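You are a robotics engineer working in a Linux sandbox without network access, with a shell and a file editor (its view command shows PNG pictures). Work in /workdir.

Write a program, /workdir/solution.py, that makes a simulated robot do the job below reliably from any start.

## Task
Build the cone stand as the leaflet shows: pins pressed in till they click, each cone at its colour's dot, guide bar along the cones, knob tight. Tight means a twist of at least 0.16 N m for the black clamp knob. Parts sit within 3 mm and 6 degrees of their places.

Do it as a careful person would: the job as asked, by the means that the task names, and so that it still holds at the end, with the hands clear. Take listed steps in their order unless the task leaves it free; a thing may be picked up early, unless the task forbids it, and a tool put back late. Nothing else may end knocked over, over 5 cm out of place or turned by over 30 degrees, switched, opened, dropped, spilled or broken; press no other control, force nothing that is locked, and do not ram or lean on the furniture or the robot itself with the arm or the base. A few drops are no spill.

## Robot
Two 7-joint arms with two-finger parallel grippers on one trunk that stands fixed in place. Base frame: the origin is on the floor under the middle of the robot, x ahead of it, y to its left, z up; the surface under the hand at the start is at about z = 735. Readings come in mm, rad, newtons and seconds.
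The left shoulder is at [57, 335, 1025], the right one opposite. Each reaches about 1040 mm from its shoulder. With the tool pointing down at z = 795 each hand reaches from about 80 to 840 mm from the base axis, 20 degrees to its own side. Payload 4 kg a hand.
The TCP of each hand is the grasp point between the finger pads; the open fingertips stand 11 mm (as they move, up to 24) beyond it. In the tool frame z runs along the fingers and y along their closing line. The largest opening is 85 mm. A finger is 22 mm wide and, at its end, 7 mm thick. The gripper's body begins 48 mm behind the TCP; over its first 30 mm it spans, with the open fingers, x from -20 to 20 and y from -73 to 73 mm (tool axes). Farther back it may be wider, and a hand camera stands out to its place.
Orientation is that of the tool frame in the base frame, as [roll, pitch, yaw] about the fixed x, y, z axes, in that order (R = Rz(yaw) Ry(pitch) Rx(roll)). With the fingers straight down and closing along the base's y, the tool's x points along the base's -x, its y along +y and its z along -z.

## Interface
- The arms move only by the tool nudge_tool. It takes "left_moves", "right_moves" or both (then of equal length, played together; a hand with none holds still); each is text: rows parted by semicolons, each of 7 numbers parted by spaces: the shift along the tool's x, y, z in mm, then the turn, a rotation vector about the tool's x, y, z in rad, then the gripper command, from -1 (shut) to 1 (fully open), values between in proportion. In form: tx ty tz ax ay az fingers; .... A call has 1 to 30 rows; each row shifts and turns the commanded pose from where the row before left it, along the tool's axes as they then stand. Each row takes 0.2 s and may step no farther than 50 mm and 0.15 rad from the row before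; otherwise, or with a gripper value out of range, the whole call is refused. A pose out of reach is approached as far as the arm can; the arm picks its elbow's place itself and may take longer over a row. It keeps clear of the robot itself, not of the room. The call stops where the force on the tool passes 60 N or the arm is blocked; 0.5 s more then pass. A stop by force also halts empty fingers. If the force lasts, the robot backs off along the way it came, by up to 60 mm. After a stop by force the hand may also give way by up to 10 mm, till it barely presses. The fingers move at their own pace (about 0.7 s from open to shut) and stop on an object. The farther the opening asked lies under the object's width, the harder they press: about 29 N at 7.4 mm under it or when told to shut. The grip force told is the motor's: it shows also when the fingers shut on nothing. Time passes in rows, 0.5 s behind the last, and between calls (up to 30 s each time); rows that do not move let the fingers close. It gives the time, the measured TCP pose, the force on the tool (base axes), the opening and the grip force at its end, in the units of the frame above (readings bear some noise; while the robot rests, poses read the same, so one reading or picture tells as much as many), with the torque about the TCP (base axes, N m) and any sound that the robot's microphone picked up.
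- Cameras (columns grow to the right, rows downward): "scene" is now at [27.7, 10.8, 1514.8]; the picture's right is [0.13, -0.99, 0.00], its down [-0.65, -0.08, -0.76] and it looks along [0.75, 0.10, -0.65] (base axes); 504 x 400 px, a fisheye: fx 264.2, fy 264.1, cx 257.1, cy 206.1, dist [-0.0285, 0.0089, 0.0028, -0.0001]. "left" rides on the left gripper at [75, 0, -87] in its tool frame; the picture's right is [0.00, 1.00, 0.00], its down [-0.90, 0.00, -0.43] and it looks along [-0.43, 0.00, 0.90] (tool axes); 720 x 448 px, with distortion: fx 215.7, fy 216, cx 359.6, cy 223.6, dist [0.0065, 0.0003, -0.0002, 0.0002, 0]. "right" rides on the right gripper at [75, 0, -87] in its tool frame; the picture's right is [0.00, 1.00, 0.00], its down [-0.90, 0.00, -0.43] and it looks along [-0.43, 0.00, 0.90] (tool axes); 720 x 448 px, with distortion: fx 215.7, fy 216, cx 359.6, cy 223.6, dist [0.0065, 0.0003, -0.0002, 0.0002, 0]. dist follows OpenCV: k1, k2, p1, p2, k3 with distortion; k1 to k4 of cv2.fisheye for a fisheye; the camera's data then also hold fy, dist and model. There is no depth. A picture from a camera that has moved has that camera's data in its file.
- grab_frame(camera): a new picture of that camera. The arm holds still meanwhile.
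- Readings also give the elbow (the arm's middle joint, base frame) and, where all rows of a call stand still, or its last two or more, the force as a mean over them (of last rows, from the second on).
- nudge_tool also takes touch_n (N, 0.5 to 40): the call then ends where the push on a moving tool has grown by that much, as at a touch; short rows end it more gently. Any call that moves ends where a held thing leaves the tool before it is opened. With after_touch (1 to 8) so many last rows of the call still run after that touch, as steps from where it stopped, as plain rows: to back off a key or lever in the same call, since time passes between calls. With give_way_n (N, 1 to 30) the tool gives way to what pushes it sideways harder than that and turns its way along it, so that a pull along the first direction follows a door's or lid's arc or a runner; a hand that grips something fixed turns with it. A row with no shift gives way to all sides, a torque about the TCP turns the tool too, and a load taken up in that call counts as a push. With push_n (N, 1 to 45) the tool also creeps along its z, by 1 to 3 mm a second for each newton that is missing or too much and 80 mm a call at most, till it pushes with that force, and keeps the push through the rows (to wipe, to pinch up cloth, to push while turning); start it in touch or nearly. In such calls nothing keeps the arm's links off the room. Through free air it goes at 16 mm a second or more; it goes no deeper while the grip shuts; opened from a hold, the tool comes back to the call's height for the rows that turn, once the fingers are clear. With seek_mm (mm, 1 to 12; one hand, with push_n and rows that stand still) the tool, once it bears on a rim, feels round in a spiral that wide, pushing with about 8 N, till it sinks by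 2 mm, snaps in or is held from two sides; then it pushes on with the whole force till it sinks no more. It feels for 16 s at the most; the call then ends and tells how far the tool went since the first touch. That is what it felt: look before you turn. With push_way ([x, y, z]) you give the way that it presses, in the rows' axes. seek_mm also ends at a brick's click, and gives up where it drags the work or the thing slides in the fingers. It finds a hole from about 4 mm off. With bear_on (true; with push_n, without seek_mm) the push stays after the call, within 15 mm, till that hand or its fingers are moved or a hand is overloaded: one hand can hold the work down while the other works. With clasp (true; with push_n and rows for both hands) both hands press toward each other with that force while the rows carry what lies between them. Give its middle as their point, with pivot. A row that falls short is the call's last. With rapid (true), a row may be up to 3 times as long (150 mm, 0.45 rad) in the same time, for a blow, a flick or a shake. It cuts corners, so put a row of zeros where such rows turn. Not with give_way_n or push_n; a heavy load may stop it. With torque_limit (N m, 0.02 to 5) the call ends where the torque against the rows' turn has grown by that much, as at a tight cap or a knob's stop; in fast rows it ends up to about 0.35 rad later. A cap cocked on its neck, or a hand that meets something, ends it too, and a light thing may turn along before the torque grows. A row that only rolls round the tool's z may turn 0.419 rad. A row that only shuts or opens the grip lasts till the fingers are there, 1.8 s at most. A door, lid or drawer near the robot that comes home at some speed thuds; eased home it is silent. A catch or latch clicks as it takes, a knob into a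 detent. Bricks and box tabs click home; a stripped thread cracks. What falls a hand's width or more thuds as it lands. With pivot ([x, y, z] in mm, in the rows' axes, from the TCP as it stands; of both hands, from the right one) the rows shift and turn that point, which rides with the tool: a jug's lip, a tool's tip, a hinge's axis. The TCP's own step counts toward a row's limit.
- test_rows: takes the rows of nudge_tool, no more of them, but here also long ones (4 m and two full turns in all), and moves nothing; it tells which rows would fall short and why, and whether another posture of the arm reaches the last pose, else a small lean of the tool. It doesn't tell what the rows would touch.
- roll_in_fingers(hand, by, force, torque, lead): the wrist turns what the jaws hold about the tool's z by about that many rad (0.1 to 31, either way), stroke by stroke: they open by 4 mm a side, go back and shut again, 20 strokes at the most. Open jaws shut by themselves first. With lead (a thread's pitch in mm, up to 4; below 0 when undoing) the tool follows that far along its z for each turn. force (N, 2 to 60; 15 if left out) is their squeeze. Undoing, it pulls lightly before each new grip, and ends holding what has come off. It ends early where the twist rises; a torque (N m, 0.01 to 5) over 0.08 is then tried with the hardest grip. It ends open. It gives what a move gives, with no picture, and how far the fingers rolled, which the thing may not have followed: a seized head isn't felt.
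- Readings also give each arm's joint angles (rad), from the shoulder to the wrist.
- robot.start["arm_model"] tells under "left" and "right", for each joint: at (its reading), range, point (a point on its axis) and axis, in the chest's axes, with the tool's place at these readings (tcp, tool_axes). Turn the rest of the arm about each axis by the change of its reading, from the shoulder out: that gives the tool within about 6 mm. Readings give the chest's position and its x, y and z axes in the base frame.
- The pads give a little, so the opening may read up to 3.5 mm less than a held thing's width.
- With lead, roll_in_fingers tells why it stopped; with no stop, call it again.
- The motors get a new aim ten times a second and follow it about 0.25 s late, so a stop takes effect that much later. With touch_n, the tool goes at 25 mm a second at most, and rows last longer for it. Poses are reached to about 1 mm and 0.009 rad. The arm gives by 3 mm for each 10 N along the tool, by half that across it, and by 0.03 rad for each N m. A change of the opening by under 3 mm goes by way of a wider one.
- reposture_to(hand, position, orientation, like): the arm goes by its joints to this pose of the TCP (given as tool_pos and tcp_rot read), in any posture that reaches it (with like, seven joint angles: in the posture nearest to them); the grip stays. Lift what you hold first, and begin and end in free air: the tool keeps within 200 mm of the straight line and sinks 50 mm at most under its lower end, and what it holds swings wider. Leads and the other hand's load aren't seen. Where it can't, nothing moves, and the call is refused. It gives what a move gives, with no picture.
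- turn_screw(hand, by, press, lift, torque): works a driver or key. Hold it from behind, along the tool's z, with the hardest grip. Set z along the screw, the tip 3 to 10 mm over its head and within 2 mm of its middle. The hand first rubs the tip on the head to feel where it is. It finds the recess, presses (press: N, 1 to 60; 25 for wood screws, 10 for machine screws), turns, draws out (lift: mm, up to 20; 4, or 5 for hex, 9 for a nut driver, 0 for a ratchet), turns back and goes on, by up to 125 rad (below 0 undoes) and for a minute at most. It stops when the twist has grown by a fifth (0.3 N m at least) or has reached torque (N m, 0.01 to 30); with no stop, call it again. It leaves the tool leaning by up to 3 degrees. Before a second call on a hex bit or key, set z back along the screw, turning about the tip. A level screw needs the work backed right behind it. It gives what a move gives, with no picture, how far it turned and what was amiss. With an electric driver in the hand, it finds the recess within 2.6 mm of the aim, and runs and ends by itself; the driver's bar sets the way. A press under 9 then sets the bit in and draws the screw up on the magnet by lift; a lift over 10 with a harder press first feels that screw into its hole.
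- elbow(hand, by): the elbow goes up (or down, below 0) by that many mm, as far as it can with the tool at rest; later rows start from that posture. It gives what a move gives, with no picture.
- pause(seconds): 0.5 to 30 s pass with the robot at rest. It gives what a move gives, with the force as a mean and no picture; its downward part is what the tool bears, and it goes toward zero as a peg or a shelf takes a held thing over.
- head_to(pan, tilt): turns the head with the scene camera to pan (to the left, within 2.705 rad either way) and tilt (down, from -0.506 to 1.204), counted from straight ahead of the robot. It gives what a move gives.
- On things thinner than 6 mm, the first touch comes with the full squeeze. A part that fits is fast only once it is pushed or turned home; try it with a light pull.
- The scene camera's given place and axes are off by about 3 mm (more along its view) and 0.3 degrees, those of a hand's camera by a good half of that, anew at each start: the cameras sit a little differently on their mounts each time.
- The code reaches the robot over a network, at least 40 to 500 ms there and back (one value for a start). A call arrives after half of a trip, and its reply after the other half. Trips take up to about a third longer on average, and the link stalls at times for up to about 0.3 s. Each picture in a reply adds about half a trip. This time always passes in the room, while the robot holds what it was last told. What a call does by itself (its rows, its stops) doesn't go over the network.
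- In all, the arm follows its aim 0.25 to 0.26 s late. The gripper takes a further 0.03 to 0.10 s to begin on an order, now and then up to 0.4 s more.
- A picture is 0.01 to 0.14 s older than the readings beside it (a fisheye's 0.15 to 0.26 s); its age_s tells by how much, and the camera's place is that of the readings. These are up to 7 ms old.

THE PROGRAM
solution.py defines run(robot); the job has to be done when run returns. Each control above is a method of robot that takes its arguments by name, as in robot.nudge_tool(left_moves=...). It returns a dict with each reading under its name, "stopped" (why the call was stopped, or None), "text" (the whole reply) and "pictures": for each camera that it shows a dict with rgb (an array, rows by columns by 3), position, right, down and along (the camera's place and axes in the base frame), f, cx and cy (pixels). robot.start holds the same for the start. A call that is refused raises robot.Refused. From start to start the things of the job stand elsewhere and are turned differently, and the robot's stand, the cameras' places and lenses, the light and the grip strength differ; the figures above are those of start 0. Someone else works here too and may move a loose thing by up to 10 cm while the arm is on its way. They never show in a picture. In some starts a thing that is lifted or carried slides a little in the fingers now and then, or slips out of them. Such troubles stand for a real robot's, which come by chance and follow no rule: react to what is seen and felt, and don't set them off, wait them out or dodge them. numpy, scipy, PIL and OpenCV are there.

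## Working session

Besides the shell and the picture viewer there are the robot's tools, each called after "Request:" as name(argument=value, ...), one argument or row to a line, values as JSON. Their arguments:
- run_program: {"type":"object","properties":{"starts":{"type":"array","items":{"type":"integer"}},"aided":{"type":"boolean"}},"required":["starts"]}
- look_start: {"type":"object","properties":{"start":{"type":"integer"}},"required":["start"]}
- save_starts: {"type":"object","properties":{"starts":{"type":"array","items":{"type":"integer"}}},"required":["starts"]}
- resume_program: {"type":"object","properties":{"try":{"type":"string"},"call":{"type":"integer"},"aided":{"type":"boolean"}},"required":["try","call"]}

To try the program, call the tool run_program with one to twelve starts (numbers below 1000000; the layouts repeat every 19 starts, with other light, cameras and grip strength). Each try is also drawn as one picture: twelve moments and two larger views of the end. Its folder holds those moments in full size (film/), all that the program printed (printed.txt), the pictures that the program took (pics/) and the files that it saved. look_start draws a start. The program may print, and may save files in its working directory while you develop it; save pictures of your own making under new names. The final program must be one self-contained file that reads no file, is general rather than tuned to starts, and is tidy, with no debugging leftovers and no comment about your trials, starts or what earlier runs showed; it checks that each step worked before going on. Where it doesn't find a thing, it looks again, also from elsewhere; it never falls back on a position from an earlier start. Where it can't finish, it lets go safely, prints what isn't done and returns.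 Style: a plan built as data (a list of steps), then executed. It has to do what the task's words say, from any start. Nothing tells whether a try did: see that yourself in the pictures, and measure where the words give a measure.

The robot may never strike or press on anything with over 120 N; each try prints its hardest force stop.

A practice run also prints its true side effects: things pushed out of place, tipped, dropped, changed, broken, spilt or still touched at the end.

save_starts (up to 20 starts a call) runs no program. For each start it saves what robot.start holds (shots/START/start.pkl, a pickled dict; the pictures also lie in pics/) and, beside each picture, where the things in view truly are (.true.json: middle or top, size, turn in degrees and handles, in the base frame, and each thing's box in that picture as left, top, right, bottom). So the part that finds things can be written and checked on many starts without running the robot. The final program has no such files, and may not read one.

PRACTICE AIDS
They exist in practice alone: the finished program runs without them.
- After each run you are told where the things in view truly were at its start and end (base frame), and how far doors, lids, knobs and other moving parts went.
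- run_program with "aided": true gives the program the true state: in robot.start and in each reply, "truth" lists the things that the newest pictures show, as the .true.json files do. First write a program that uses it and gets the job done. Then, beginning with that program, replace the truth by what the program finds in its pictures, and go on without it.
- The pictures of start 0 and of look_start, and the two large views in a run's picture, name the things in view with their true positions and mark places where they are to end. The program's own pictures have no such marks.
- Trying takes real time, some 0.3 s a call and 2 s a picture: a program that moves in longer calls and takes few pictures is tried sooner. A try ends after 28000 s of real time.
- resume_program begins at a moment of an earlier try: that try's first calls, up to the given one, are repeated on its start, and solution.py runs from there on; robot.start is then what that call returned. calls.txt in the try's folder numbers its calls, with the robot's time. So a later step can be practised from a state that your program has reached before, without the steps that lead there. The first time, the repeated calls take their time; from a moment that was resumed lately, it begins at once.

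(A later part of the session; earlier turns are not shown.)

View /workdir/runs/002_start1/pics/000_scene.png

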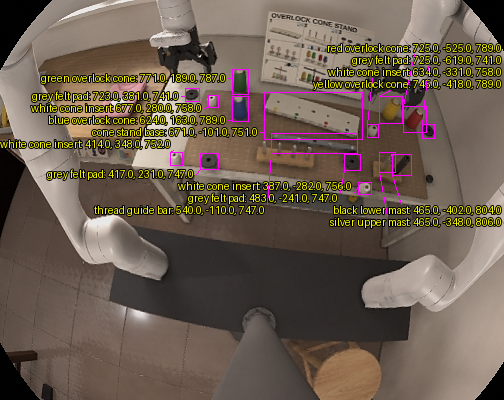

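View /workdir/runs/002_start1/pics/000_right.png

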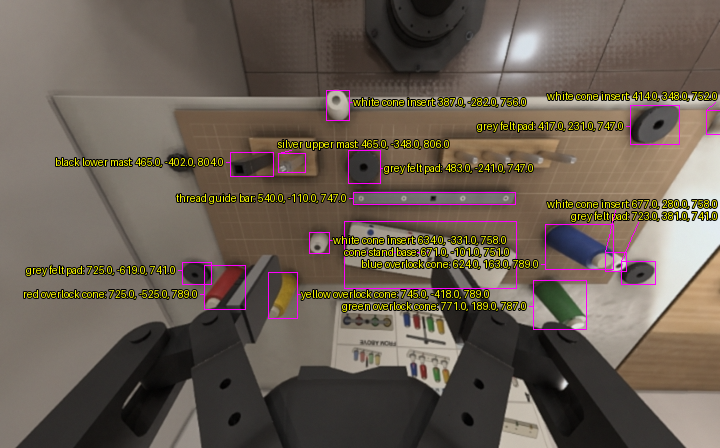

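```bash
cd /workdir; mkdir -p tmp; cat > up.py <<'E'
import sys,cv2
# usage: up.py in out scale [x0 y0 x1 y1]
im=cv2.imread(sys.argv[1]); s=float(sys.argv[3])
if len(sys.argv)>4:
    x0,y0,x1,y1=map(int,sys.argv[4:8]); im=im[y0:y1,x0:x1]
cv2.imwrite(sys.argv[2],cv2.resize(im,None,fx=s,fy=s,interpolation=cv2.INTER_CUBIC))
E
python3 up.py shots/0/pics/000_right.png tmp/a.png 3 140 120 640 448
python3 up.py shots/0/pics/000_scene.png tmp/b.png 5 150 140 450 340
python3 - <<'E'
import json,collections
for s in range(19):
    T={}
    for c in ['scene','left','right']:
        for t in json.load(open(f'shots/{s}/pics/000_{c}.true.json'))['things']:
            T[(t['name'],tuple(t['centre']))]=t
    print('START',s)
    for k in sorted(T):
        t=T[k]; print('  ',t['name'],t['centre'],t['size'],t['yaw'],t['tilt'],t['foot_top_z'],{a:b for a,b in t.items() if a not in('name','centre','size','yaw','tilt','foot_top_z','box')} or '')
E
```

```text
START 0
   black lower mast [465.0, -402.0, 804.0] [18.0, 18.0, 108.0] -90.0 0 [750.0, 858.0] 
   blue overlock cone [721.0, 134.0, 789.0] [55.0, 55.0, 96.0] 80.0 0 [741.0, 837.0] 
   cone stand base [640.0, -110.0, 751.0] [350.0, 96.0, 20.0] -90.0 0 [741.0, 761.0] 
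   green overlock cone [769.0, 266.0, 787.0] [55.0, 55.0, 96.0] 123.0 12 [732.0, 842.0] 
   grey felt pad [480.0, 254.0, 747.0] [56.0, 56.0, 12.0] -54.0 0 [741.0, 753.0] 
   grey felt pad [486.0, -263.0, 747.0] [56.0, 56.0, 12.0] -153.0 0 [741.0, 753.0] 
   grey felt pad [564.0, -602.0, 741.0] [56.0, 56.0, 12.0] 140.0 0 [735.0, 747.0] 
   grey felt pad [568.0, 384.0, 741.0] [56.0, 56.0, 12.0] -3.0 0 [735.0, 747.0] 
   red overlock cone [698.0, -479.0, 789.0] [55.0, 55.0, 96.0] -37.0 0 [741.0, 837.0] 
   silver upper mast [465.0, -348.0, 806.0] [14.0, 14.0, 112.0] -90.0 0 [750.0, 862.0] 
   thread guide bar [561.0, -91.0, 747.0] [300.0, 20.0, 12.0] -91.0 0 [741.0, 753.0] 
   white cone insert [412.0, -247.0, 758.0] [35.0, 35.0, 34.0] -132.0 0 [741.0, 775.0] 
   white cone insert [487.0, -194.0, 758.0] [35.0, 35.0, 34.0] 6.0 0 [741.0, 775.0] 
   white cone insert [584.0, 186.0, 758.0] [35.0, 35.0, 34.0] -156.0 0 [741.0, 775.0] 
   white cone insert [754.0, 347.0, 755.0] [35.0, 35.0, 34.0] 31.0 11 [734.0, 776.0] 
   yellow overlock cone [648.0, -354.0, 789.0] [55.0, 55.0, 96.0] 112.0 0 [741.0, 837.0] 
START 1
   black lower mast [465.0, -402.0, 804.0] [18.0, 18.0, 108.0] -90.0 0 [750.0, 858.0] 
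   blue overlock cone [624.0, 163.0, 789.0] [55.0, 55.0, 96.0] -116.0 0 [741.0, 837.0] 
   cone stand base [671.0, -101.0, 751.0] [350.0, 96.0, 20.0] -101.0 0 [741.0, 761.0] 
   green overlock cone [771.0, 189.0, 787.0] [55.0, 55.0, 96.0] -57.0 11 [732.0, 841.0] 
   grey felt pad [417.0, 231.0, 747.0] [56.0, 56.0, 12.0] -168.0 0 [741.0, 753.0] 
   grey felt pad [483.0, -241.0, 747.0] [56.0, 56.0, 12.0] -177.0 0 [741.0, 753.0] 
   grey felt pad [723.0, 381.0, 741.0] [56.0, 56.0, 12.0] 11.0 0 [735.0, 747.0] 
   grey felt pad [725.0, -619.0, 741.0] [56.0, 56.0, 12.0] 14.0 0 [735.0, 747.0] 
   red overlock cone [725.0, -525.0, 789.0] [55.0, 55.0, 96.0] -113.0 0 [741.0, 837.0] 
   silver upper mast [465.0, -348.0, 806.0] [14.0, 14.0, 112.0] -90.0 0 [750.0, 862.0] 
   thread guide bar [540.0, -110.0, 747.0] [300.0, 20.0, 12.0] -90.0 0 [741.0, 753.0] 
   white cone insert [387.0, -282.0, 756.0] [35.0, 35.0, 34.0] -99.0 17 [734.0, 778.0] 
   white cone insert [414.0, 348.0, 752.0] [35.0, 35.0, 34.0] 79.0 0 [735.0, 769.0] 
   white cone insert [634.0, -331.0, 758.0] [35.0, 35.0, 34.0] -75.0 0 [741.0, 775.0] 
   white cone insert [677.0, 280.0, 758.0] [35.0, 35.0, 34.0] 124.0 0 [741.0, 775.0] 
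   yellow overlock cone [745.0, -418.0, 789.0] [55.0, 55.0, 96.0] -45.0 0 [741.0, 837.0] 
START 2
   black lower mast [415.0, -340.0, 804.0] [18.0, 18.0, 108.0] -90.0 0 [750.0, 858.0] 
   blue overlock cone [584.0, 204.0, 789.0] [55.0, 55.0, 96.0] 74.0 0 [741.0, 837.0] 
   cone stand base [590.0, -48.0, 751.0] [350.0, 96.0, 20.0] -90.0 0 [741.0, 761.0] 
   green overlock cone [642.0, 373.0, 789.0] [55.0, 55.0, 96.0] 5.0 0 [741.0, 837.0] 
   grey felt pad [393.0, -569.0, 741.0] [56.0, 56.0, 12.0] -85.0 0 [735.0, 747.0] 
   grey felt pad [445.0, 278.0, 747.0] [56.0, 56.0, 12.0] 31.0 0 [741.0, 753.0] 
   grey felt pad [509.0, 384.0, 747.0] [56.0, 56.0, 12.0] 107.0 0 [741.0, 753.0] 
   grey felt pad [709.0, -451.0, 746.0] [56.0, 56.0, 12.0] 171.0 12 [734.0, 759.0] 
   red overlock cone [574.0, -396.0, 789.0] [55.0, 55.0, 96.0] -13.0 0 [741.0, 837.0] 
   silver upper mast [415.0, -286.0, 806.0] [14.0, 14.0, 112.0] -90.0 0 [750.0, 862.0] 
   thread guide bar [490.0, -48.0, 747.0] [300.0, 20.0, 12.0] -90.0 0 [741.0, 753.0] 
   white cone insert [354.0, 147.0, 758.0] [35.0, 35.0, 34.0] 169.0 0 [741.0, 775.0] 
   white cone insert [500.0, 143.0, 758.0] [35.0, 35.0, 34.0] 131.0 0 [741.0, 775.0] 
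   white cone insert [504.0, -559.0, 752.0] [35.0, 35.0, 34.0] 90.0 0 [735.0, 769.0] 
   white cone insert [724.0, 237.0, 752.0] [35.0, 35.0, 34.0] 43.0 0 [735.0, 769.0] 
   yellow overlock cone [663.0, -276.0, 789.0] [55.0, 55.0, 96.0] -74.0 0 [741.0, 837.0] 
START 3
   black lower mast [365.0, -302.0, 804.0] [18.0, 18.0, 108.0] -90.0 0 [750.0, 858.0] 
   blue overlock cone [675.0, 269.0, 786.0] [55.0, 55.0, 96.0] 49.0 10 [732.0, 840.0] 
   cone stand base [547.0, -23.0, 751.0] [350.0, 96.0, 20.0] 94.0 0 [741.0, 761.0] 
   green overlock cone [655.0, 476.0, 783.0] [55.0, 55.0, 96.0] -75.0 0 [735.0, 831.0] 
   grey felt pad [325.0, 299.0, 747.0] [56.0, 56.0, 12.0] 163.0 0 [741.0, 753.0] 
   grey felt pad [466.0, -326.0, 747.0] [56.0, 56.0, 12.0] -165.0 0 [741.0, 753.0] 
   grey felt pad [514.0, -536.0, 741.0] [56.0, 56.0, 12.0] 178.0 0 [735.0, 747.0] 
   grey felt pad [535.0, 204.0, 747.0] [56.0, 56.0, 12.0] -66.0 0 [741.0, 753.0] 
   red overlock cone [598.0, -448.0, 789.0] [55.0, 55.0, 96.0] -32.0 0 [741.0, 837.0] 
   silver upper mast [365.0, -248.0, 806.0] [14.0, 14.0, 112.0] -90.0 0 [750.0, 862.0] 
   thread guide bar [440.0, -10.0, 747.0] [300.0, 20.0, 12.0] -90.0 0 [741.0, 753.0] 
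   white cone insert [302.0, 5.0, 758.0] [35.0, 35.0, 34.0] 158.0 0 [741.0, 775.0] 
   white cone insert [440.0, -225.0, 758.0] [35.0, 35.0, 34.0] 94.0 0 [741.0, 775.0] 
   white cone insert [446.0, 296.0, 758.0] [35.0, 35.0, 34.0] 92.0 0 [741.0, 775.0] 
   white cone insert [460.0, 365.0, 758.0] [35.0, 35.0, 34.0] -21.0 0 [741.0, 775.0] 
   yellow overlock cone [609.0, -302.0, 789.0] [55.0, 55.0, 96.0] -114.0 0 [741.0, 837.0] 
START 4
   black lower mast [465.0, -402.0, 804.0] [18.0, 18.0, 108.0] -90.0 0 [750.0, 858.0] 
   blue overlock cone [664.0, 125.0, 789.0] [55.0, 55.0, 96.0] -105.0 0 [741.0, 837.0] 
   cone stand base [640.0, -110.0, 751.0] [350.0, 96.0, 20.0] -90.0 0 [741.0, 761.0] 
   green overlock cone [663.0, 403.0, 760.0] [55.0, 55.0, 96.0] 170.0 94 [724.0, 795.0] 
   grey felt pad [471.0, 173.0, 747.0] [56.0, 56.0, 12.0] -148.0 0 [741.0, 753.0] 
   grey felt pad [489.0, -498.0, 747.0] [56.0, 56.0, 12.0] -89.0 0 [741.0, 753.0] 
   grey felt pad [570.0, 401.0, 741.0] [56.0, 56.0, 12.0] 71.0 0 [735.0, 747.0] 
   grey felt pad [758.0, -346.0, 746.0] [56.0, 56.0, 12.0] 37.0 12 [732.0, 761.0] 
   red overlock cone [701.0, -546.0, 789.0] [55.0, 55.0, 96.0] 48.0 0 [741.0, 837.0] 
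   silver upper mast [465.0, -348.0, 806.0] [14.0, 14.0, 112.0] -90.0 0 [750.0, 862.0] 
   thread guide bar [540.0, -110.0, 747.0] [300.0, 20.0, 12.0] -90.0 0 [741.0, 753.0] 
   white cone insert [403.0, -288.0, 758.0] [35.0, 35.0, 34.0] 85.0 0 [741.0, 775.0] 
   white cone insert [434.0, 402.0, 752.0] [35.0, 35.0, 34.0] 70.0 0 [735.0, 769.0] 
   white cone insert [565.0, -426.0, 758.0] [35.0, 35.0, 34.0] 58.0 0 [741.0, 775.0] 
   white cone insert [750.0, 138.0, 758.0] [35.0, 35.0, 34.0] 18.0 0 [741.0, 775.0] 
   yellow overlock cone [591.0, -358.0, 789.0] [55.0, 55.0, 96.0] 175.0 0 [741.0, 837.0] 
START 5
   black lower mast [265.0, -252.0, 804.0] [18.0, 18.0, 108.0] -90.0 0 [750.0, 858.0] 
   blue overlock cone [529.0, 298.0, 789.0] [55.0, 55.0, 96.0] -14.0 0 [741.0, 837.0] 
   cone stand base [482.0, 73.0, 751.0] [350.0, 96.0, 20.0] 90.0 0 [741.0, 761.0] 
   green overlock cone [434.0, 478.0, 789.0] [55.0, 55.0, 96.0] -166.0 0 [741.0, 837.0] 
   grey felt pad [353.0, 397.0, 747.0] [56.0, 56.0, 12.0] -13.0 0 [741.0, 753.0] 
   grey felt pad [370.0, -235.0, 747.0] [56.0, 56.0, 12.0] -90.0 0 [741.0, 753.0] 
   grey felt pad [409.0, -310.0, 747.0] [56.0, 56.0, 12.0] -8.0 0 [741.0, 753.0] 
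   grey felt pad [528.0, 409.0, 747.0] [56.0, 56.0, 12.0] -29.0 0 [741.0, 753.0] 
   red overlock cone [511.0, -352.0, 789.0] [55.0, 55.0, 96.0] -95.0 0 [741.0, 837.0] 
   silver upper mast [265.0, -198.0, 806.0] [14.0, 14.0, 112.0] -90.0 0 [750.0, 862.0] 
   thread guide bar [340.0, 40.0, 747.0] [300.0, 20.0, 12.0] -90.0 0 [741.0, 753.0] 
   white cone insert [202.0, 450.0, 758.0] [35.0, 35.0, 34.0] 81.0 0 [741.0, 775.0] 
   white cone insert [229.0, -48.0, 758.0] [35.0, 35.0, 34.0] -4.0 0 [741.0, 775.0] 
   white cone insert [238.0, -103.0, 758.0] [35.0, 35.0, 34.0] 116.0 0 [741.0, 775.0] 
   white cone insert [389.0, 323.0, 758.0] [35.0, 35.0, 34.0] 151.0 0 [741.0, 775.0] 
   yellow overlock cone [482.0, -155.0, 789.0] [55.0, 55.0, 96.0] -173.0 0 [741.0, 837.0] 
START 6
   black lower mast [315.0, -252.0, 804.0] [18.0, 18.0, 108.0] -90.0 0 [750.0, 858.0] 
   blue overlock cone [492.0, 333.0, 789.0] [55.0, 55.0, 96.0] -171.0 0 [741.0, 837.0] 
   cone stand base [557.0, 81.0, 751.0] [350.0, 96.0, 20.0] -93.0 0 [741.0, 761.0] 
   green overlock cone [622.0, 389.0, 787.0] [55.0, 55.0, 96.0] -72.0 11 [733.0, 840.0] 
   grey felt pad [326.0, 287.0, 747.0] [56.0, 56.0, 12.0] -136.0 0 [741.0, 753.0] 
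   grey felt pad [419.0, -167.0, 747.0] [56.0, 56.0, 12.0] 29.0 0 [741.0, 753.0] 
   grey felt pad [421.0, 529.0, 741.0] [56.0, 56.0, 12.0] -49.0 0 [735.0, 747.0] 
   grey felt pad [515.0, -260.0, 747.0] [56.0, 56.0, 12.0] 112.0 0 [741.0, 753.0] 
   red overlock cone [482.0, -346.0, 789.0] [55.0, 55.0, 96.0] -76.0 0 [741.0, 837.0] 
   silver upper mast [315.0, -198.0, 806.0] [14.0, 14.0, 112.0] -90.0 0 [750.0, 862.0] 
   thread guide bar [400.0, 55.0, 747.0] [300.0, 20.0, 12.0] -77.0 0 [741.0, 753.0] 
   white cone insert [249.0, -270.0, 758.0] [35.0, 35.0, 34.0] 100.0 0 [741.0, 775.0] 
   white cone insert [253.0, 410.0, 758.0] [35.0, 35.0, 34.0] -169.0 0 [741.0, 775.0] 
   white cone insert [270.0, -86.0, 758.0] [35.0, 35.0, 34.0] -23.0 0 [741.0, 775.0] 
   white cone insert [368.0, 441.0, 758.0] [35.0, 35.0, 34.0] -80.0 0 [741.0, 775.0] 
   yellow overlock cone [622.0, -268.0, 787.0] [55.0, 55.0, 96.0] -47.0 11 [732.0, 841.0] 
START 7
   black lower mast [365.0, -252.0, 804.0] [18.0, 18.0, 108.0] -90.0 0 [750.0, 858.0] 
   blue overlock cone [653.0, 348.0, 789.0] [55.0, 55.0, 96.0] -147.0 0 [741.0, 837.0] 
   cone stand base [540.0, 40.0, 751.0] [350.0, 96.0, 20.0] -90.0 0 [741.0, 761.0] 
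   green overlock cone [511.0, 473.0, 789.0] [55.0, 55.0, 96.0] -26.0 0 [741.0, 837.0] 
   grey felt pad [344.0, -88.0, 747.0] [56.0, 56.0, 12.0] 30.0 0 [741.0, 753.0] 
   grey felt pad [368.0, 332.0, 747.0] [56.0, 56.0, 12.0] 51.0 0 [741.0, 753.0] 
   grey felt pad [517.0, 315.0, 747.0] [56.0, 56.0, 12.0] -88.0 0 [741.0, 753.0] 
   grey felt pad [675.0, -211.0, 744.0] [56.0, 56.0, 12.0] 91.0 7 [735.0, 754.0] 
   red overlock cone [600.0, -474.0, 759.0] [55.0, 55.0, 96.0] -3.0 94 [722.0, 796.0] 
   silver upper mast [365.0, -198.0, 806.0] [14.0, 14.0, 112.0] -90.0 0 [750.0, 862.0] 
   thread guide bar [440.0, 40.0, 747.0] [300.0, 20.0, 12.0] -90.0 0 [741.0, 753.0] 
   white cone insert [287.0, -270.0, 756.0] [35.0, 35.0, 34.0] 97.0 17 [734.0, 778.0] 
   white cone insert [287.0, 23.0, 756.0] [35.0, 35.0, 34.0] 77.0 17 [734.0, 779.0] 
   white cone insert [521.0, 388.0, 758.0] [35.0, 35.0, 34.0] -114.0 0 [741.0, 775.0] 
   white cone insert [641.0, 89.0, 758.0] [35.0, 35.0, 34.0] 89.0 0 [741.0, 775.0] 
   yellow overlock cone [575.0, -282.0, 789.0] [55.0, 55.0, 96.0] -75.0 0 [741.0, 837.0] 
START 8
   black lower mast [365.0, -252.0, 804.0] [18.0, 18.0, 108.0] -90.0 0 [750.0, 858.0] 
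   blue overlock cone [728.0, 318.0, 759.0] [55.0, 55.0, 96.0] -90.0 94 [717.0, 801.0] 
   cone stand base [540.0, 40.0, 751.0] [350.0, 96.0, 20.0] -90.0 0 [741.0, 761.0] 
   green overlock cone [494.0, 369.0, 789.0] [55.0, 55.0, 96.0] 102.0 0 [741.0, 837.0] 
   grey felt pad [411.0, -402.0, 747.0] [56.0, 56.0, 12.0] -173.0 12 [734.0, 759.0] 
   grey felt pad [570.0, 502.0, 744.0] [56.0, 56.0, 12.0] -15.0 7 [734.0, 755.0] 
   grey felt pad [656.0, 400.0, 747.0] [56.0, 56.0, 12.0] -6.0 13 [734.0, 759.0] 
   grey felt pad [669.0, -418.0, 744.0] [56.0, 56.0, 12.0] -75.0 7 [734.0, 754.0] 
   red overlock cone [536.0, -315.0, 789.0] [55.0, 55.0, 96.0] 77.0 0 [741.0, 837.0] 
   silver upper mast [365.0, -198.0, 806.0] [14.0, 14.0, 112.0] -90.0 0 [750.0, 862.0] 
   thread guide bar [431.0, -38.0, 747.0] [300.0, 20.0, 12.0] 92.0 0 [741.0, 753.0] 
   white cone insert [288.0, 377.0, 757.0] [35.0, 35.0, 34.0] -136.0 19 [733.0, 781.0] 
   white cone insert [302.0, -204.0, 758.0] [35.0, 35.0, 34.0] 77.0 0 [741.0, 775.0] 
   white cone insert [544.0, 265.0, 758.0] [35.0, 35.0, 34.0] -171.0 0 [741.0, 775.0] 
   white cone insert [646.0, -90.0, 758.0] [35.0, 35.0, 34.0] 51.0 0 [741.0, 775.0] 
   yellow overlock cone [571.0, -196.0, 789.0] [55.0, 55.0, 96.0] -61.0 0 [741.0, 837.0] 
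START 9
   black lower mast [415.0, -352.0, 804.0] [18.0, 18.0, 108.0] -90.0 0 [750.0, 858.0] 
   blue overlock cone [612.0, 183.0, 789.0] [55.0, 55.0, 96.0] 57.0 0 [741.0, 837.0] 
   cone stand base [590.0, -60.0, 751.0] [350.0, 96.0, 20.0] -90.0 0 [741.0, 761.0] 
   green overlock cone [648.0, 332.0, 789.0] [55.0, 55.0, 96.0] 34.0 0 [741.0, 837.0] 
   grey felt pad [494.0, -502.0, 747.0] [56.0, 56.0, 12.0] 79.0 13 [734.0, 760.0] 
   grey felt pad [501.0, 392.0, 745.0] [56.0, 56.0, 12.0] 156.0 9 [733.0, 757.0] 
   grey felt pad [586.0, -475.0, 747.0] [56.0, 56.0, 12.0] -33.0 0 [741.0, 753.0] 
   grey felt pad [729.0, 213.0, 744.0] [56.0, 56.0, 12.0] -77.0 7 [734.0, 754.0] 
   red overlock cone [680.0, -467.0, 789.0] [55.0, 55.0, 96.0] -44.0 0 [741.0, 837.0] 
   silver upper mast [415.0, -298.0, 806.0] [14.0, 14.0, 112.0] -90.0 0 [750.0, 862.0] 
   thread guide bar [490.0, -60.0, 747.0] [300.0, 20.0, 12.0] -90.0 0 [741.0, 753.0] 
   white cone insert [502.0, -256.0, 758.0] [35.0, 35.0, 34.0] 18.0 0 [741.0, 775.0] 
   white cone insert [543.0, 261.0, 758.0] [35.0, 35.0, 34.0] 178.0 0 [741.0, 775.0] 
   white cone insert [608.0, -273.0, 758.0] [35.0, 35.0, 34.0] 43.0 0 [741.0, 775.0] 
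   white cone insert [620.0, 452.0, 752.0] [35.0, 35.0, 34.0] 102.0 0 [735.0, 769.0] 
   yellow overlock cone [692.0, -373.0, 789.0] [55.0, 55.0, 96.0] 174.0 0 [741.0, 837.0] 
START 10
   black lower mast [364.0, -305.0, 804.0] [18.0, 18.0, 108.0] -90.0 0 [750.0, 858.0] 
   blue overlock cone [601.0, 243.0, 789.0] [55.0, 55.0, 96.0] -45.0 0 [741.0, 837.0] 
   cone stand base [538.0, -12.0, 751.0] [350.0, 96.0, 20.0] -90.0 0 [741.0, 761.0] 
   green overlock cone [566.0, 446.0, 787.0] [55.0, 55.0, 96.0] 170.0 11 [733.0, 840.0] 
   grey felt pad [329.0, 329.0, 747.0] [56.0, 56.0, 12.0] 116.0 0 [741.0, 753.0] 
   grey felt pad [377.0, 467.0, 741.0] [56.0, 56.0, 12.0] -100.0 0 [735.0, 747.0] 
   grey felt pad [617.0, -388.0, 747.0] [56.0, 56.0, 12.0] -77.0 0 [741.0, 753.0] 
   grey felt pad [703.0, -328.0, 741.0] [56.0, 56.0, 12.0] 66.0 0 [735.0, 747.0] 
   red overlock cone [542.0, -388.0, 789.0] [55.0, 55.0, 96.0] -180.0 0 [741.0, 837.0] 
   silver upper mast [363.0, -251.0, 806.0] [14.0, 14.0, 112.0] -90.0 0 [750.0, 862.0] 
   thread guide bar [438.0, -12.0, 747.0] [300.0, 20.0, 12.0] -90.0 0 [741.0, 753.0] 
   white cone insert [316.0, -82.0, 758.0] [35.0, 35.0, 34.0] 160.0 0 [741.0, 775.0] 
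   white cone insert [436.0, 349.0, 758.0] [35.0, 35.0, 34.0] -65.0 0 [741.0, 775.0] 
   white cone insert [523.0, -258.0, 758.0] [35.0, 35.0, 34.0] -90.0 0 [741.0, 775.0] 
   white cone insert [701.0, 282.0, 752.0] [35.0, 35.0, 34.0] -106.0 0 [735.0, 769.0] 
   yellow overlock cone [455.0, -242.0, 789.0] [55.0, 55.0, 96.0] 175.0 0 [741.0, 837.0] 
START 11
   black lower mast [321.0, -269.0, 804.0] [18.0, 18.0, 108.0] -90.0 0 [750.0, 858.0] 
   blue overlock cone [433.0, 274.0, 789.0] [55.0, 55.0, 96.0] 46.0 0 [741.0, 837.0] 
   cone stand base [498.0, 22.0, 751.0] [350.0, 96.0, 20.0] -90.0 0 [741.0, 761.0] 
   green overlock cone [533.0, 327.0, 789.0] [55.0, 55.0, 96.0] -59.0 0 [741.0, 837.0] 
   grey felt pad [406.0, 394.0, 747.0] [56.0, 56.0, 12.0] -110.0 0 [741.0, 753.0] 
   grey felt pad [421.0, -473.0, 741.0] [56.0, 56.0, 12.0] 95.0 0 [735.0, 747.0] 
   grey felt pad [479.0, -359.0, 747.0] [56.0, 56.0, 12.0] 174.0 0 [741.0, 753.0] 
   grey felt pad [574.0, 427.0, 747.0] [56.0, 56.0, 12.0] 100.0 0 [741.0, 753.0] 
   red overlock cone [579.0, -382.0, 789.0] [55.0, 55.0, 96.0] -40.0 0 [741.0, 837.0] 
   silver upper mast [321.0, -215.0, 806.0] [14.0, 14.0, 112.0] -90.0 0 [750.0, 862.0] 
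   thread guide bar [414.0, 57.0, 747.0] [300.0, 20.0, 12.0] -92.0 0 [741.0, 753.0] 
   white cone insert [273.0, -120.0, 758.0] [35.0, 35.0, 34.0] 5.0 0 [741.0, 775.0] 
   white cone insert [302.0, 498.0, 752.0] [35.0, 35.0, 34.0] -151.0 0 [735.0, 769.0] 
   white cone insert [323.0, -367.0, 758.0] [35.0, 35.0, 34.0] 31.0 0 [741.0, 775.0] 
   white cone insert [598.0, 99.0, 758.0] [35.0, 35.0, 34.0] -84.0 0 [741.0, 775.0] 
   yellow overlock cone [603.0, -279.0, 789.0] [55.0, 55.0, 96.0] -3.0 0 [741.0, 837.0] 
START 12
   black lower mast [415.0, -352.0, 804.0] [18.0, 18.0, 108.0] -90.0 0 [750.0, 858.0] 
   blue overlock cone [574.0, 212.0, 789.0] [55.0, 55.0, 96.0] -102.0 0 [741.0, 837.0] 
   cone stand base [590.0, -60.0, 751.0] [350.0, 96.0, 20.0] -90.0 0 [741.0, 761.0] 
   green overlock cone [642.0, 333.0, 789.0] [55.0, 55.0, 96.0] -178.0 0 [741.0, 837.0] 
   grey felt pad [403.0, 268.0, 747.0] [56.0, 56.0, 12.0] -19.0 0 [741.0, 753.0] 
   grey felt pad [500.0, -591.0, 741.0] [56.0, 56.0, 12.0] -82.0 0 [735.0, 747.0] 
   grey felt pad [552.0, -336.0, 747.0] [56.0, 56.0, 12.0] -126.0 0 [741.0, 753.0] 
   grey felt pad [684.0, 154.0, 747.0] [56.0, 56.0, 12.0] -9.0 0 [741.0, 753.0] 
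   red overlock cone [517.0, -564.0, 770.0] [55.0, 55.0, 96.0] -2.0 78 [723.0, 818.0] 
   silver upper mast [415.0, -298.0, 806.0] [14.0, 14.0, 112.0] -90.0 0 [750.0, 862.0] 
   thread guide bar [490.0, -60.0, 747.0] [300.0, 20.0, 12.0] -90.0 0 [741.0, 753.0] 
   white cone insert [371.0, 349.0, 758.0] [35.0, 35.0, 34.0] 160.0 0 [741.0, 775.0] 
   white cone insert [389.0, -203.0, 758.0] [35.0, 35.0, 34.0] 107.0 0 [741.0, 775.0] 
   white cone insert [569.0, 391.0, 756.0] [35.0, 35.0, 34.0] -147.0 14 [733.0, 778.0] 
   white cone insert [677.0, -89.0, 758.0] [35.0, 35.0, 34.0] 158.0 0 [741.0, 775.0] 
   yellow overlock cone [726.0, -389.0, 786.0] [55.0, 55.0, 96.0] -125.0 9 [733.0, 840.0] 
START 13
   black lower mast [315.0, -152.0, 804.0] [18.0, 18.0, 108.0] -90.0 0 [750.0, 858.0] 
   blue overlock cone [583.0, 421.0, 789.0] [55.0, 55.0, 96.0] -52.0 0 [741.0, 837.0] 
   cone stand base [490.0, 140.0, 751.0] [350.0, 96.0, 20.0] -90.0 0 [741.0, 761.0] 
   green overlock cone [409.0, 542.0, 789.0] [55.0, 55.0, 96.0] 47.0 0 [741.0, 837.0] 
   grey felt pad [315.0, -289.0, 747.0] [56.0, 56.0, 12.0] 86.0 0 [741.0, 753.0] 
   grey felt pad [480.0, 383.0, 747.0] [56.0, 56.0, 12.0] -66.0 0 [741.0, 753.0] 
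   grey felt pad [587.0, 95.0, 747.0] [56.0, 56.0, 12.0] 103.0 0 [741.0, 753.0] 
   grey felt pad [617.0, 527.0, 745.0] [56.0, 56.0, 12.0] -139.0 9 [733.0, 757.0] 
   red overlock cone [492.0, -376.0, 783.0] [55.0, 55.0, 96.0] 148.0 0 [735.0, 831.0] 
   silver upper mast [315.0, -98.0, 806.0] [14.0, 14.0, 112.0] -90.0 0 [750.0, 862.0] 
   thread guide bar [390.0, 140.0, 747.0] [300.0, 20.0, 12.0] -90.0 0 [741.0, 753.0] 
   white cone insert [290.0, 597.0, 755.0] [35.0, 35.0, 34.0] -15.0 11 [734.0, 776.0] 
   white cone insert [411.0, -86.0, 758.0] [35.0, 35.0, 34.0] -65.0 0 [741.0, 775.0] 
   white cone insert [434.0, -180.0, 758.0] [35.0, 35.0, 34.0] -2.0 0 [741.0, 775.0] 
   white cone insert [511.0, 561.0, 758.0] [35.0, 35.0, 34.0] 34.0 0 [741.0, 775.0] 
   yellow overlock cone [537.0, -176.0, 789.0] [55.0, 55.0, 96.0] -143.0 0 [741.0, 837.0] 
START 14
   black lower mast [365.0, -352.0, 804.0] [18.0, 18.0, 108.0] -90.0 0 [750.0, 858.0] 
   blue overlock cone [574.0, 188.0, 789.0] [55.0, 55.0, 96.0] -134.0 0 [741.0, 837.0] 
   cone stand base [540.0, -60.0, 751.0] [350.0, 96.0, 20.0] -90.0 0 [741.0, 761.0] 
   green overlock cone [596.0, 454.0, 760.0] [55.0, 55.0, 96.0] 170.0 94 [722.0, 798.0] 
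   grey felt pad [305.0, -491.0, 747.0] [56.0, 56.0, 12.0] -100.0 0 [741.0, 753.0] 
   grey felt pad [356.0, 235.0, 747.0] [56.0, 56.0, 12.0] 25.0 0 [741.0, 753.0] 
   grey felt pad [488.0, 304.0, 747.0] [56.0, 56.0, 12.0] 157.0 0 [741.0, 753.0] 
   grey felt pad [541.0, -428.0, 747.0] [56.0, 56.0, 12.0] 4.0 0 [741.0, 753.0] 
   red overlock cone [611.0, -525.0, 786.0] [55.0, 55.0, 96.0] -122.0 8 [733.0, 839.0] 
   silver upper mast [365.0, -298.0, 806.0] [14.0, 14.0, 112.0] -90.0 0 [750.0, 862.0] 
   thread guide bar [440.0, -60.0, 747.0] [300.0, 20.0, 12.0] -90.0 0 [741.0, 753.0] 
   white cone insert [376.0, -129.0, 758.0] [35.0, 35.0, 34.0] 180.0 0 [741.0, 775.0] 
   white cone insert [460.0, 458.0, 752.0] [35.0, 35.0, 34.0] -26.0 0 [735.0, 769.0] 
   white cone insert [484.0, 180.0, 758.0] [35.0, 35.0, 34.0] 100.0 0 [741.0, 775.0] 
   white cone insert [633.0, 27.0, 758.0] [35.0, 35.0, 34.0] 9.0 0 [741.0, 775.0] 
   yellow overlock cone [525.0, -310.0, 789.0] [55.0, 55.0, 96.0] -173.0 0 [741.0, 837.0] 
START 15
   black lower mast [415.0, -352.0, 804.0] [18.0, 18.0, 108.0] -90.0 0 [750.0, 858.0] 
   blue overlock cone [650.0, 196.0, 789.0] [55.0, 55.0, 96.0] 147.0 0 [741.0, 837.0] 
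   cone stand base [590.0, -60.0, 751.0] [350.0, 96.0, 20.0] -90.0 0 [741.0, 761.0] 
   green overlock cone [667.0, 309.0, 789.0] [55.0, 55.0, 96.0] 4.0 0 [741.0, 837.0] 
   grey felt pad [400.0, 371.0, 747.0] [56.0, 56.0, 12.0] -116.0 0 [741.0, 753.0] 
   grey felt pad [526.0, -295.0, 747.0] [56.0, 56.0, 12.0] -176.0 0 [741.0, 753.0] 
   grey felt pad [527.0, -495.0, 747.0] [56.0, 56.0, 12.0] -161.0 0 [741.0, 753.0] 
   grey felt pad [687.0, 72.0, 747.0] [56.0, 56.0, 12.0] 93.0 0 [741.0, 753.0] 
   red overlock cone [678.0, -429.0, 789.0] [55.0, 55.0, 96.0] -42.0 0 [741.0, 837.0] 
   silver upper mast [415.0, -298.0, 806.0] [14.0, 14.0, 112.0] -90.0 0 [750.0, 862.0] 
   thread guide bar [490.0, -60.0, 747.0] [300.0, 20.0, 12.0] -90.0 0 [741.0, 753.0] 
   white cone insert [365.0, 171.0, 758.0] [35.0, 35.0, 34.0] -171.0 0 [741.0, 775.0] 
   white cone insert [396.0, -169.0, 758.0] [35.0, 35.0, 34.0] -58.0 0 [741.0, 775.0] 
   white cone insert [493.0, 266.0, 758.0] [35.0, 35.0, 34.0] 31.0 0 [741.0, 775.0] 
   white cone insert [537.0, 426.0, 752.0] [35.0, 35.0, 34.0] -94.0 0 [735.0, 769.0] 
   yellow overlock cone [672.0, -298.0, 789.0] [55.0, 55.0, 96.0] 106.0 0 [741.0, 837.0] 
START 16
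   black lower mast [415.0, -352.0, 804.0] [18.0, 18.0, 108.0] -90.0 0 [750.0, 858.0] 
   blue overlock cone [534.0, 183.0, 789.0] [55.0, 55.0, 96.0] -165.0 0 [741.0, 837.0] 
   cone stand base [590.0, -60.0, 751.0] [350.0, 96.0, 20.0] -90.0 0 [741.0, 761.0] 
   green overlock cone [657.0, 332.0, 789.0] [55.0, 55.0, 96.0] -89.0 0 [741.0, 837.0] 
   grey felt pad [382.0, -520.0, 744.0] [56.0, 56.0, 12.0] -86.0 7 [735.0, 754.0] 
   grey felt pad [404.0, 206.0, 747.0] [56.0, 56.0, 12.0] 91.0 0 [741.0, 753.0] 
   grey felt pad [560.0, 362.0, 747.0] [56.0, 56.0, 12.0] -123.0 0 [741.0, 753.0] 
   grey felt pad [694.0, -476.0, 747.0] [56.0, 56.0, 12.0] -114.0 0 [741.0, 753.0] 
   red overlock cone [599.0, -573.0, 760.0] [55.0, 55.0, 96.0] 159.0 94 [723.0, 796.0] 
   silver upper mast [415.0, -298.0, 806.0] [14.0, 14.0, 112.0] -90.0 0 [750.0, 862.0] 
   thread guide bar [513.0, -77.0, 747.0] [300.0, 20.0, 12.0] 88.0 0 [741.0, 753.0] 
   white cone insert [628.0, 240.0, 758.0] [35.0, 35.0, 34.0] -109.0 0 [741.0, 775.0] 
   white cone insert [687.0, 20.0, 758.0] [35.0, 35.0, 34.0] -153.0 0 [741.0, 775.0] 
   white cone insert [690.0, 130.0, 758.0] [35.0, 35.0, 34.0] 149.0 0 [741.0, 775.0] 
   white cone insert [692.0, -229.0, 758.0] [35.0, 35.0, 34.0] -65.0 0 [741.0, 775.0] 
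   yellow overlock cone [604.0, -347.0, 789.0] [55.0, 55.0, 96.0] 85.0 0 [741.0, 837.0] 
START 17
   black lower mast [324.0, -236.0, 804.0] [18.0, 18.0, 108.0] -90.0 0 [750.0, 858.0] 
   blue overlock cone [490.0, 325.0, 789.0] [55.0, 55.0, 96.0] 175.0 0 [741.0, 837.0] 
   cone stand base [501.0, 55.0, 751.0] [350.0, 96.0, 20.0] -90.0 0 [741.0, 761.0] 
   green overlock cone [496.0, 466.0, 789.0] [55.0, 55.0, 96.0] -137.0 0 [741.0, 837.0] 
   grey felt pad [335.0, -400.0, 745.0] [56.0, 56.0, 12.0] 71.0 8 [734.0, 756.0] 
   grey felt pad [374.0, 479.0, 747.0] [56.0, 56.0, 12.0] -109.0 0 [741.0, 753.0] 
   grey felt pad [389.0, 310.0, 747.0] [56.0, 56.0, 12.0] -20.0 0 [741.0, 753.0] 
   grey felt pad [429.0, -168.0, 747.0] [56.0, 56.0, 12.0] 176.0 0 [741.0, 753.0] 
   red overlock cone [552.0, -364.0, 789.0] [55.0, 55.0, 96.0] 43.0 0 [741.0, 837.0] 
   silver upper mast [324.0, -182.0, 806.0] [14.0, 14.0, 112.0] -90.0 0 [750.0, 862.0] 
   thread guide bar [401.0, 55.0, 747.0] [300.0, 20.0, 12.0] -90.0 0 [741.0, 753.0] 
   white cone insert [264.0, 28.0, 758.0] [35.0, 35.0, 34.0] 73.0 0 [741.0, 775.0] 
   white cone insert [349.0, -16.0, 758.0] [35.0, 35.0, 34.0] 13.0 0 [741.0, 775.0] 
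   white cone insert [584.0, 203.0, 758.0] [35.0, 35.0, 34.0] -18.0 0 [741.0, 775.0] 
   white cone insert [591.0, 282.0, 758.0] [35.0, 35.0, 34.0] -5.0 0 [741.0, 775.0] 
   yellow overlock cone [584.0, -180.0, 789.0] [55.0, 55.0, 96.0] 92.0 0 [741.0, 837.0] 
START 18
   black lower mast [415.0, -352.0, 804.0] [18.0, 18.0, 108.0] -90.0 0 [750.0, 858.0] 
   blue overlock cone [619.0, 174.0, 789.0] [55.0, 55.0, 96.0] 127.0 0 [741.0, 837.0] 
   cone stand base [633.0, -62.0, 751.0] [350.0, 96.0, 20.0] 84.0 0 [741.0, 761.0] 
   green overlock cone [686.0, 297.0, 789.0] [55.0, 55.0, 96.0] 50.0 0 [741.0, 837.0] 
   grey felt pad [474.0, 296.0, 747.0] [56.0, 56.0, 12.0] 46.0 0 [741.0, 753.0] 
   grey felt pad [499.0, -283.0, 747.0] [56.0, 56.0, 12.0] 91.0 0 [741.0, 753.0] 
   grey felt pad [578.0, -588.0, 741.0] [56.0, 56.0, 12.0] 76.0 0 [735.0, 747.0] 
   grey felt pad [711.0, 455.0, 741.0] [56.0, 56.0, 12.0] 41.0 0 [735.0, 747.0] 
   red overlock cone [641.0, -404.0, 789.0] [55.0, 55.0, 96.0] 163.0 0 [741.0, 837.0] 
   silver upper mast [415.0, -298.0, 806.0] [14.0, 14.0, 112.0] -90.0 0 [750.0, 862.0] 
   thread guide bar [490.0, -60.0, 747.0] [300.0, 20.0, 12.0] -90.0 0 [741.0, 753.0] 
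   white cone insert [348.0, 8.0, 758.0] [35.0, 35.0, 34.0] -126.0 0 [741.0, 775.0] 
   white cone insert [411.0, -457.0, 758.0] [35.0, 35.0, 34.0] 56.0 0 [741.0, 775.0] 
   white cone insert [499.0, 399.0, 752.0] [35.0, 35.0, 34.0] 180.0 0 [735.0, 769.0] 
   white cone insert [526.0, 215.0, 758.0] [35.0, 35.0, 34.0] 75.0 0 [741.0, 775.0] 
   yellow overlock cone [655.0, -306.0, 789.0] [55.0, 55.0, 96.0] 92.0 0 [741.0, 837.0] 
```

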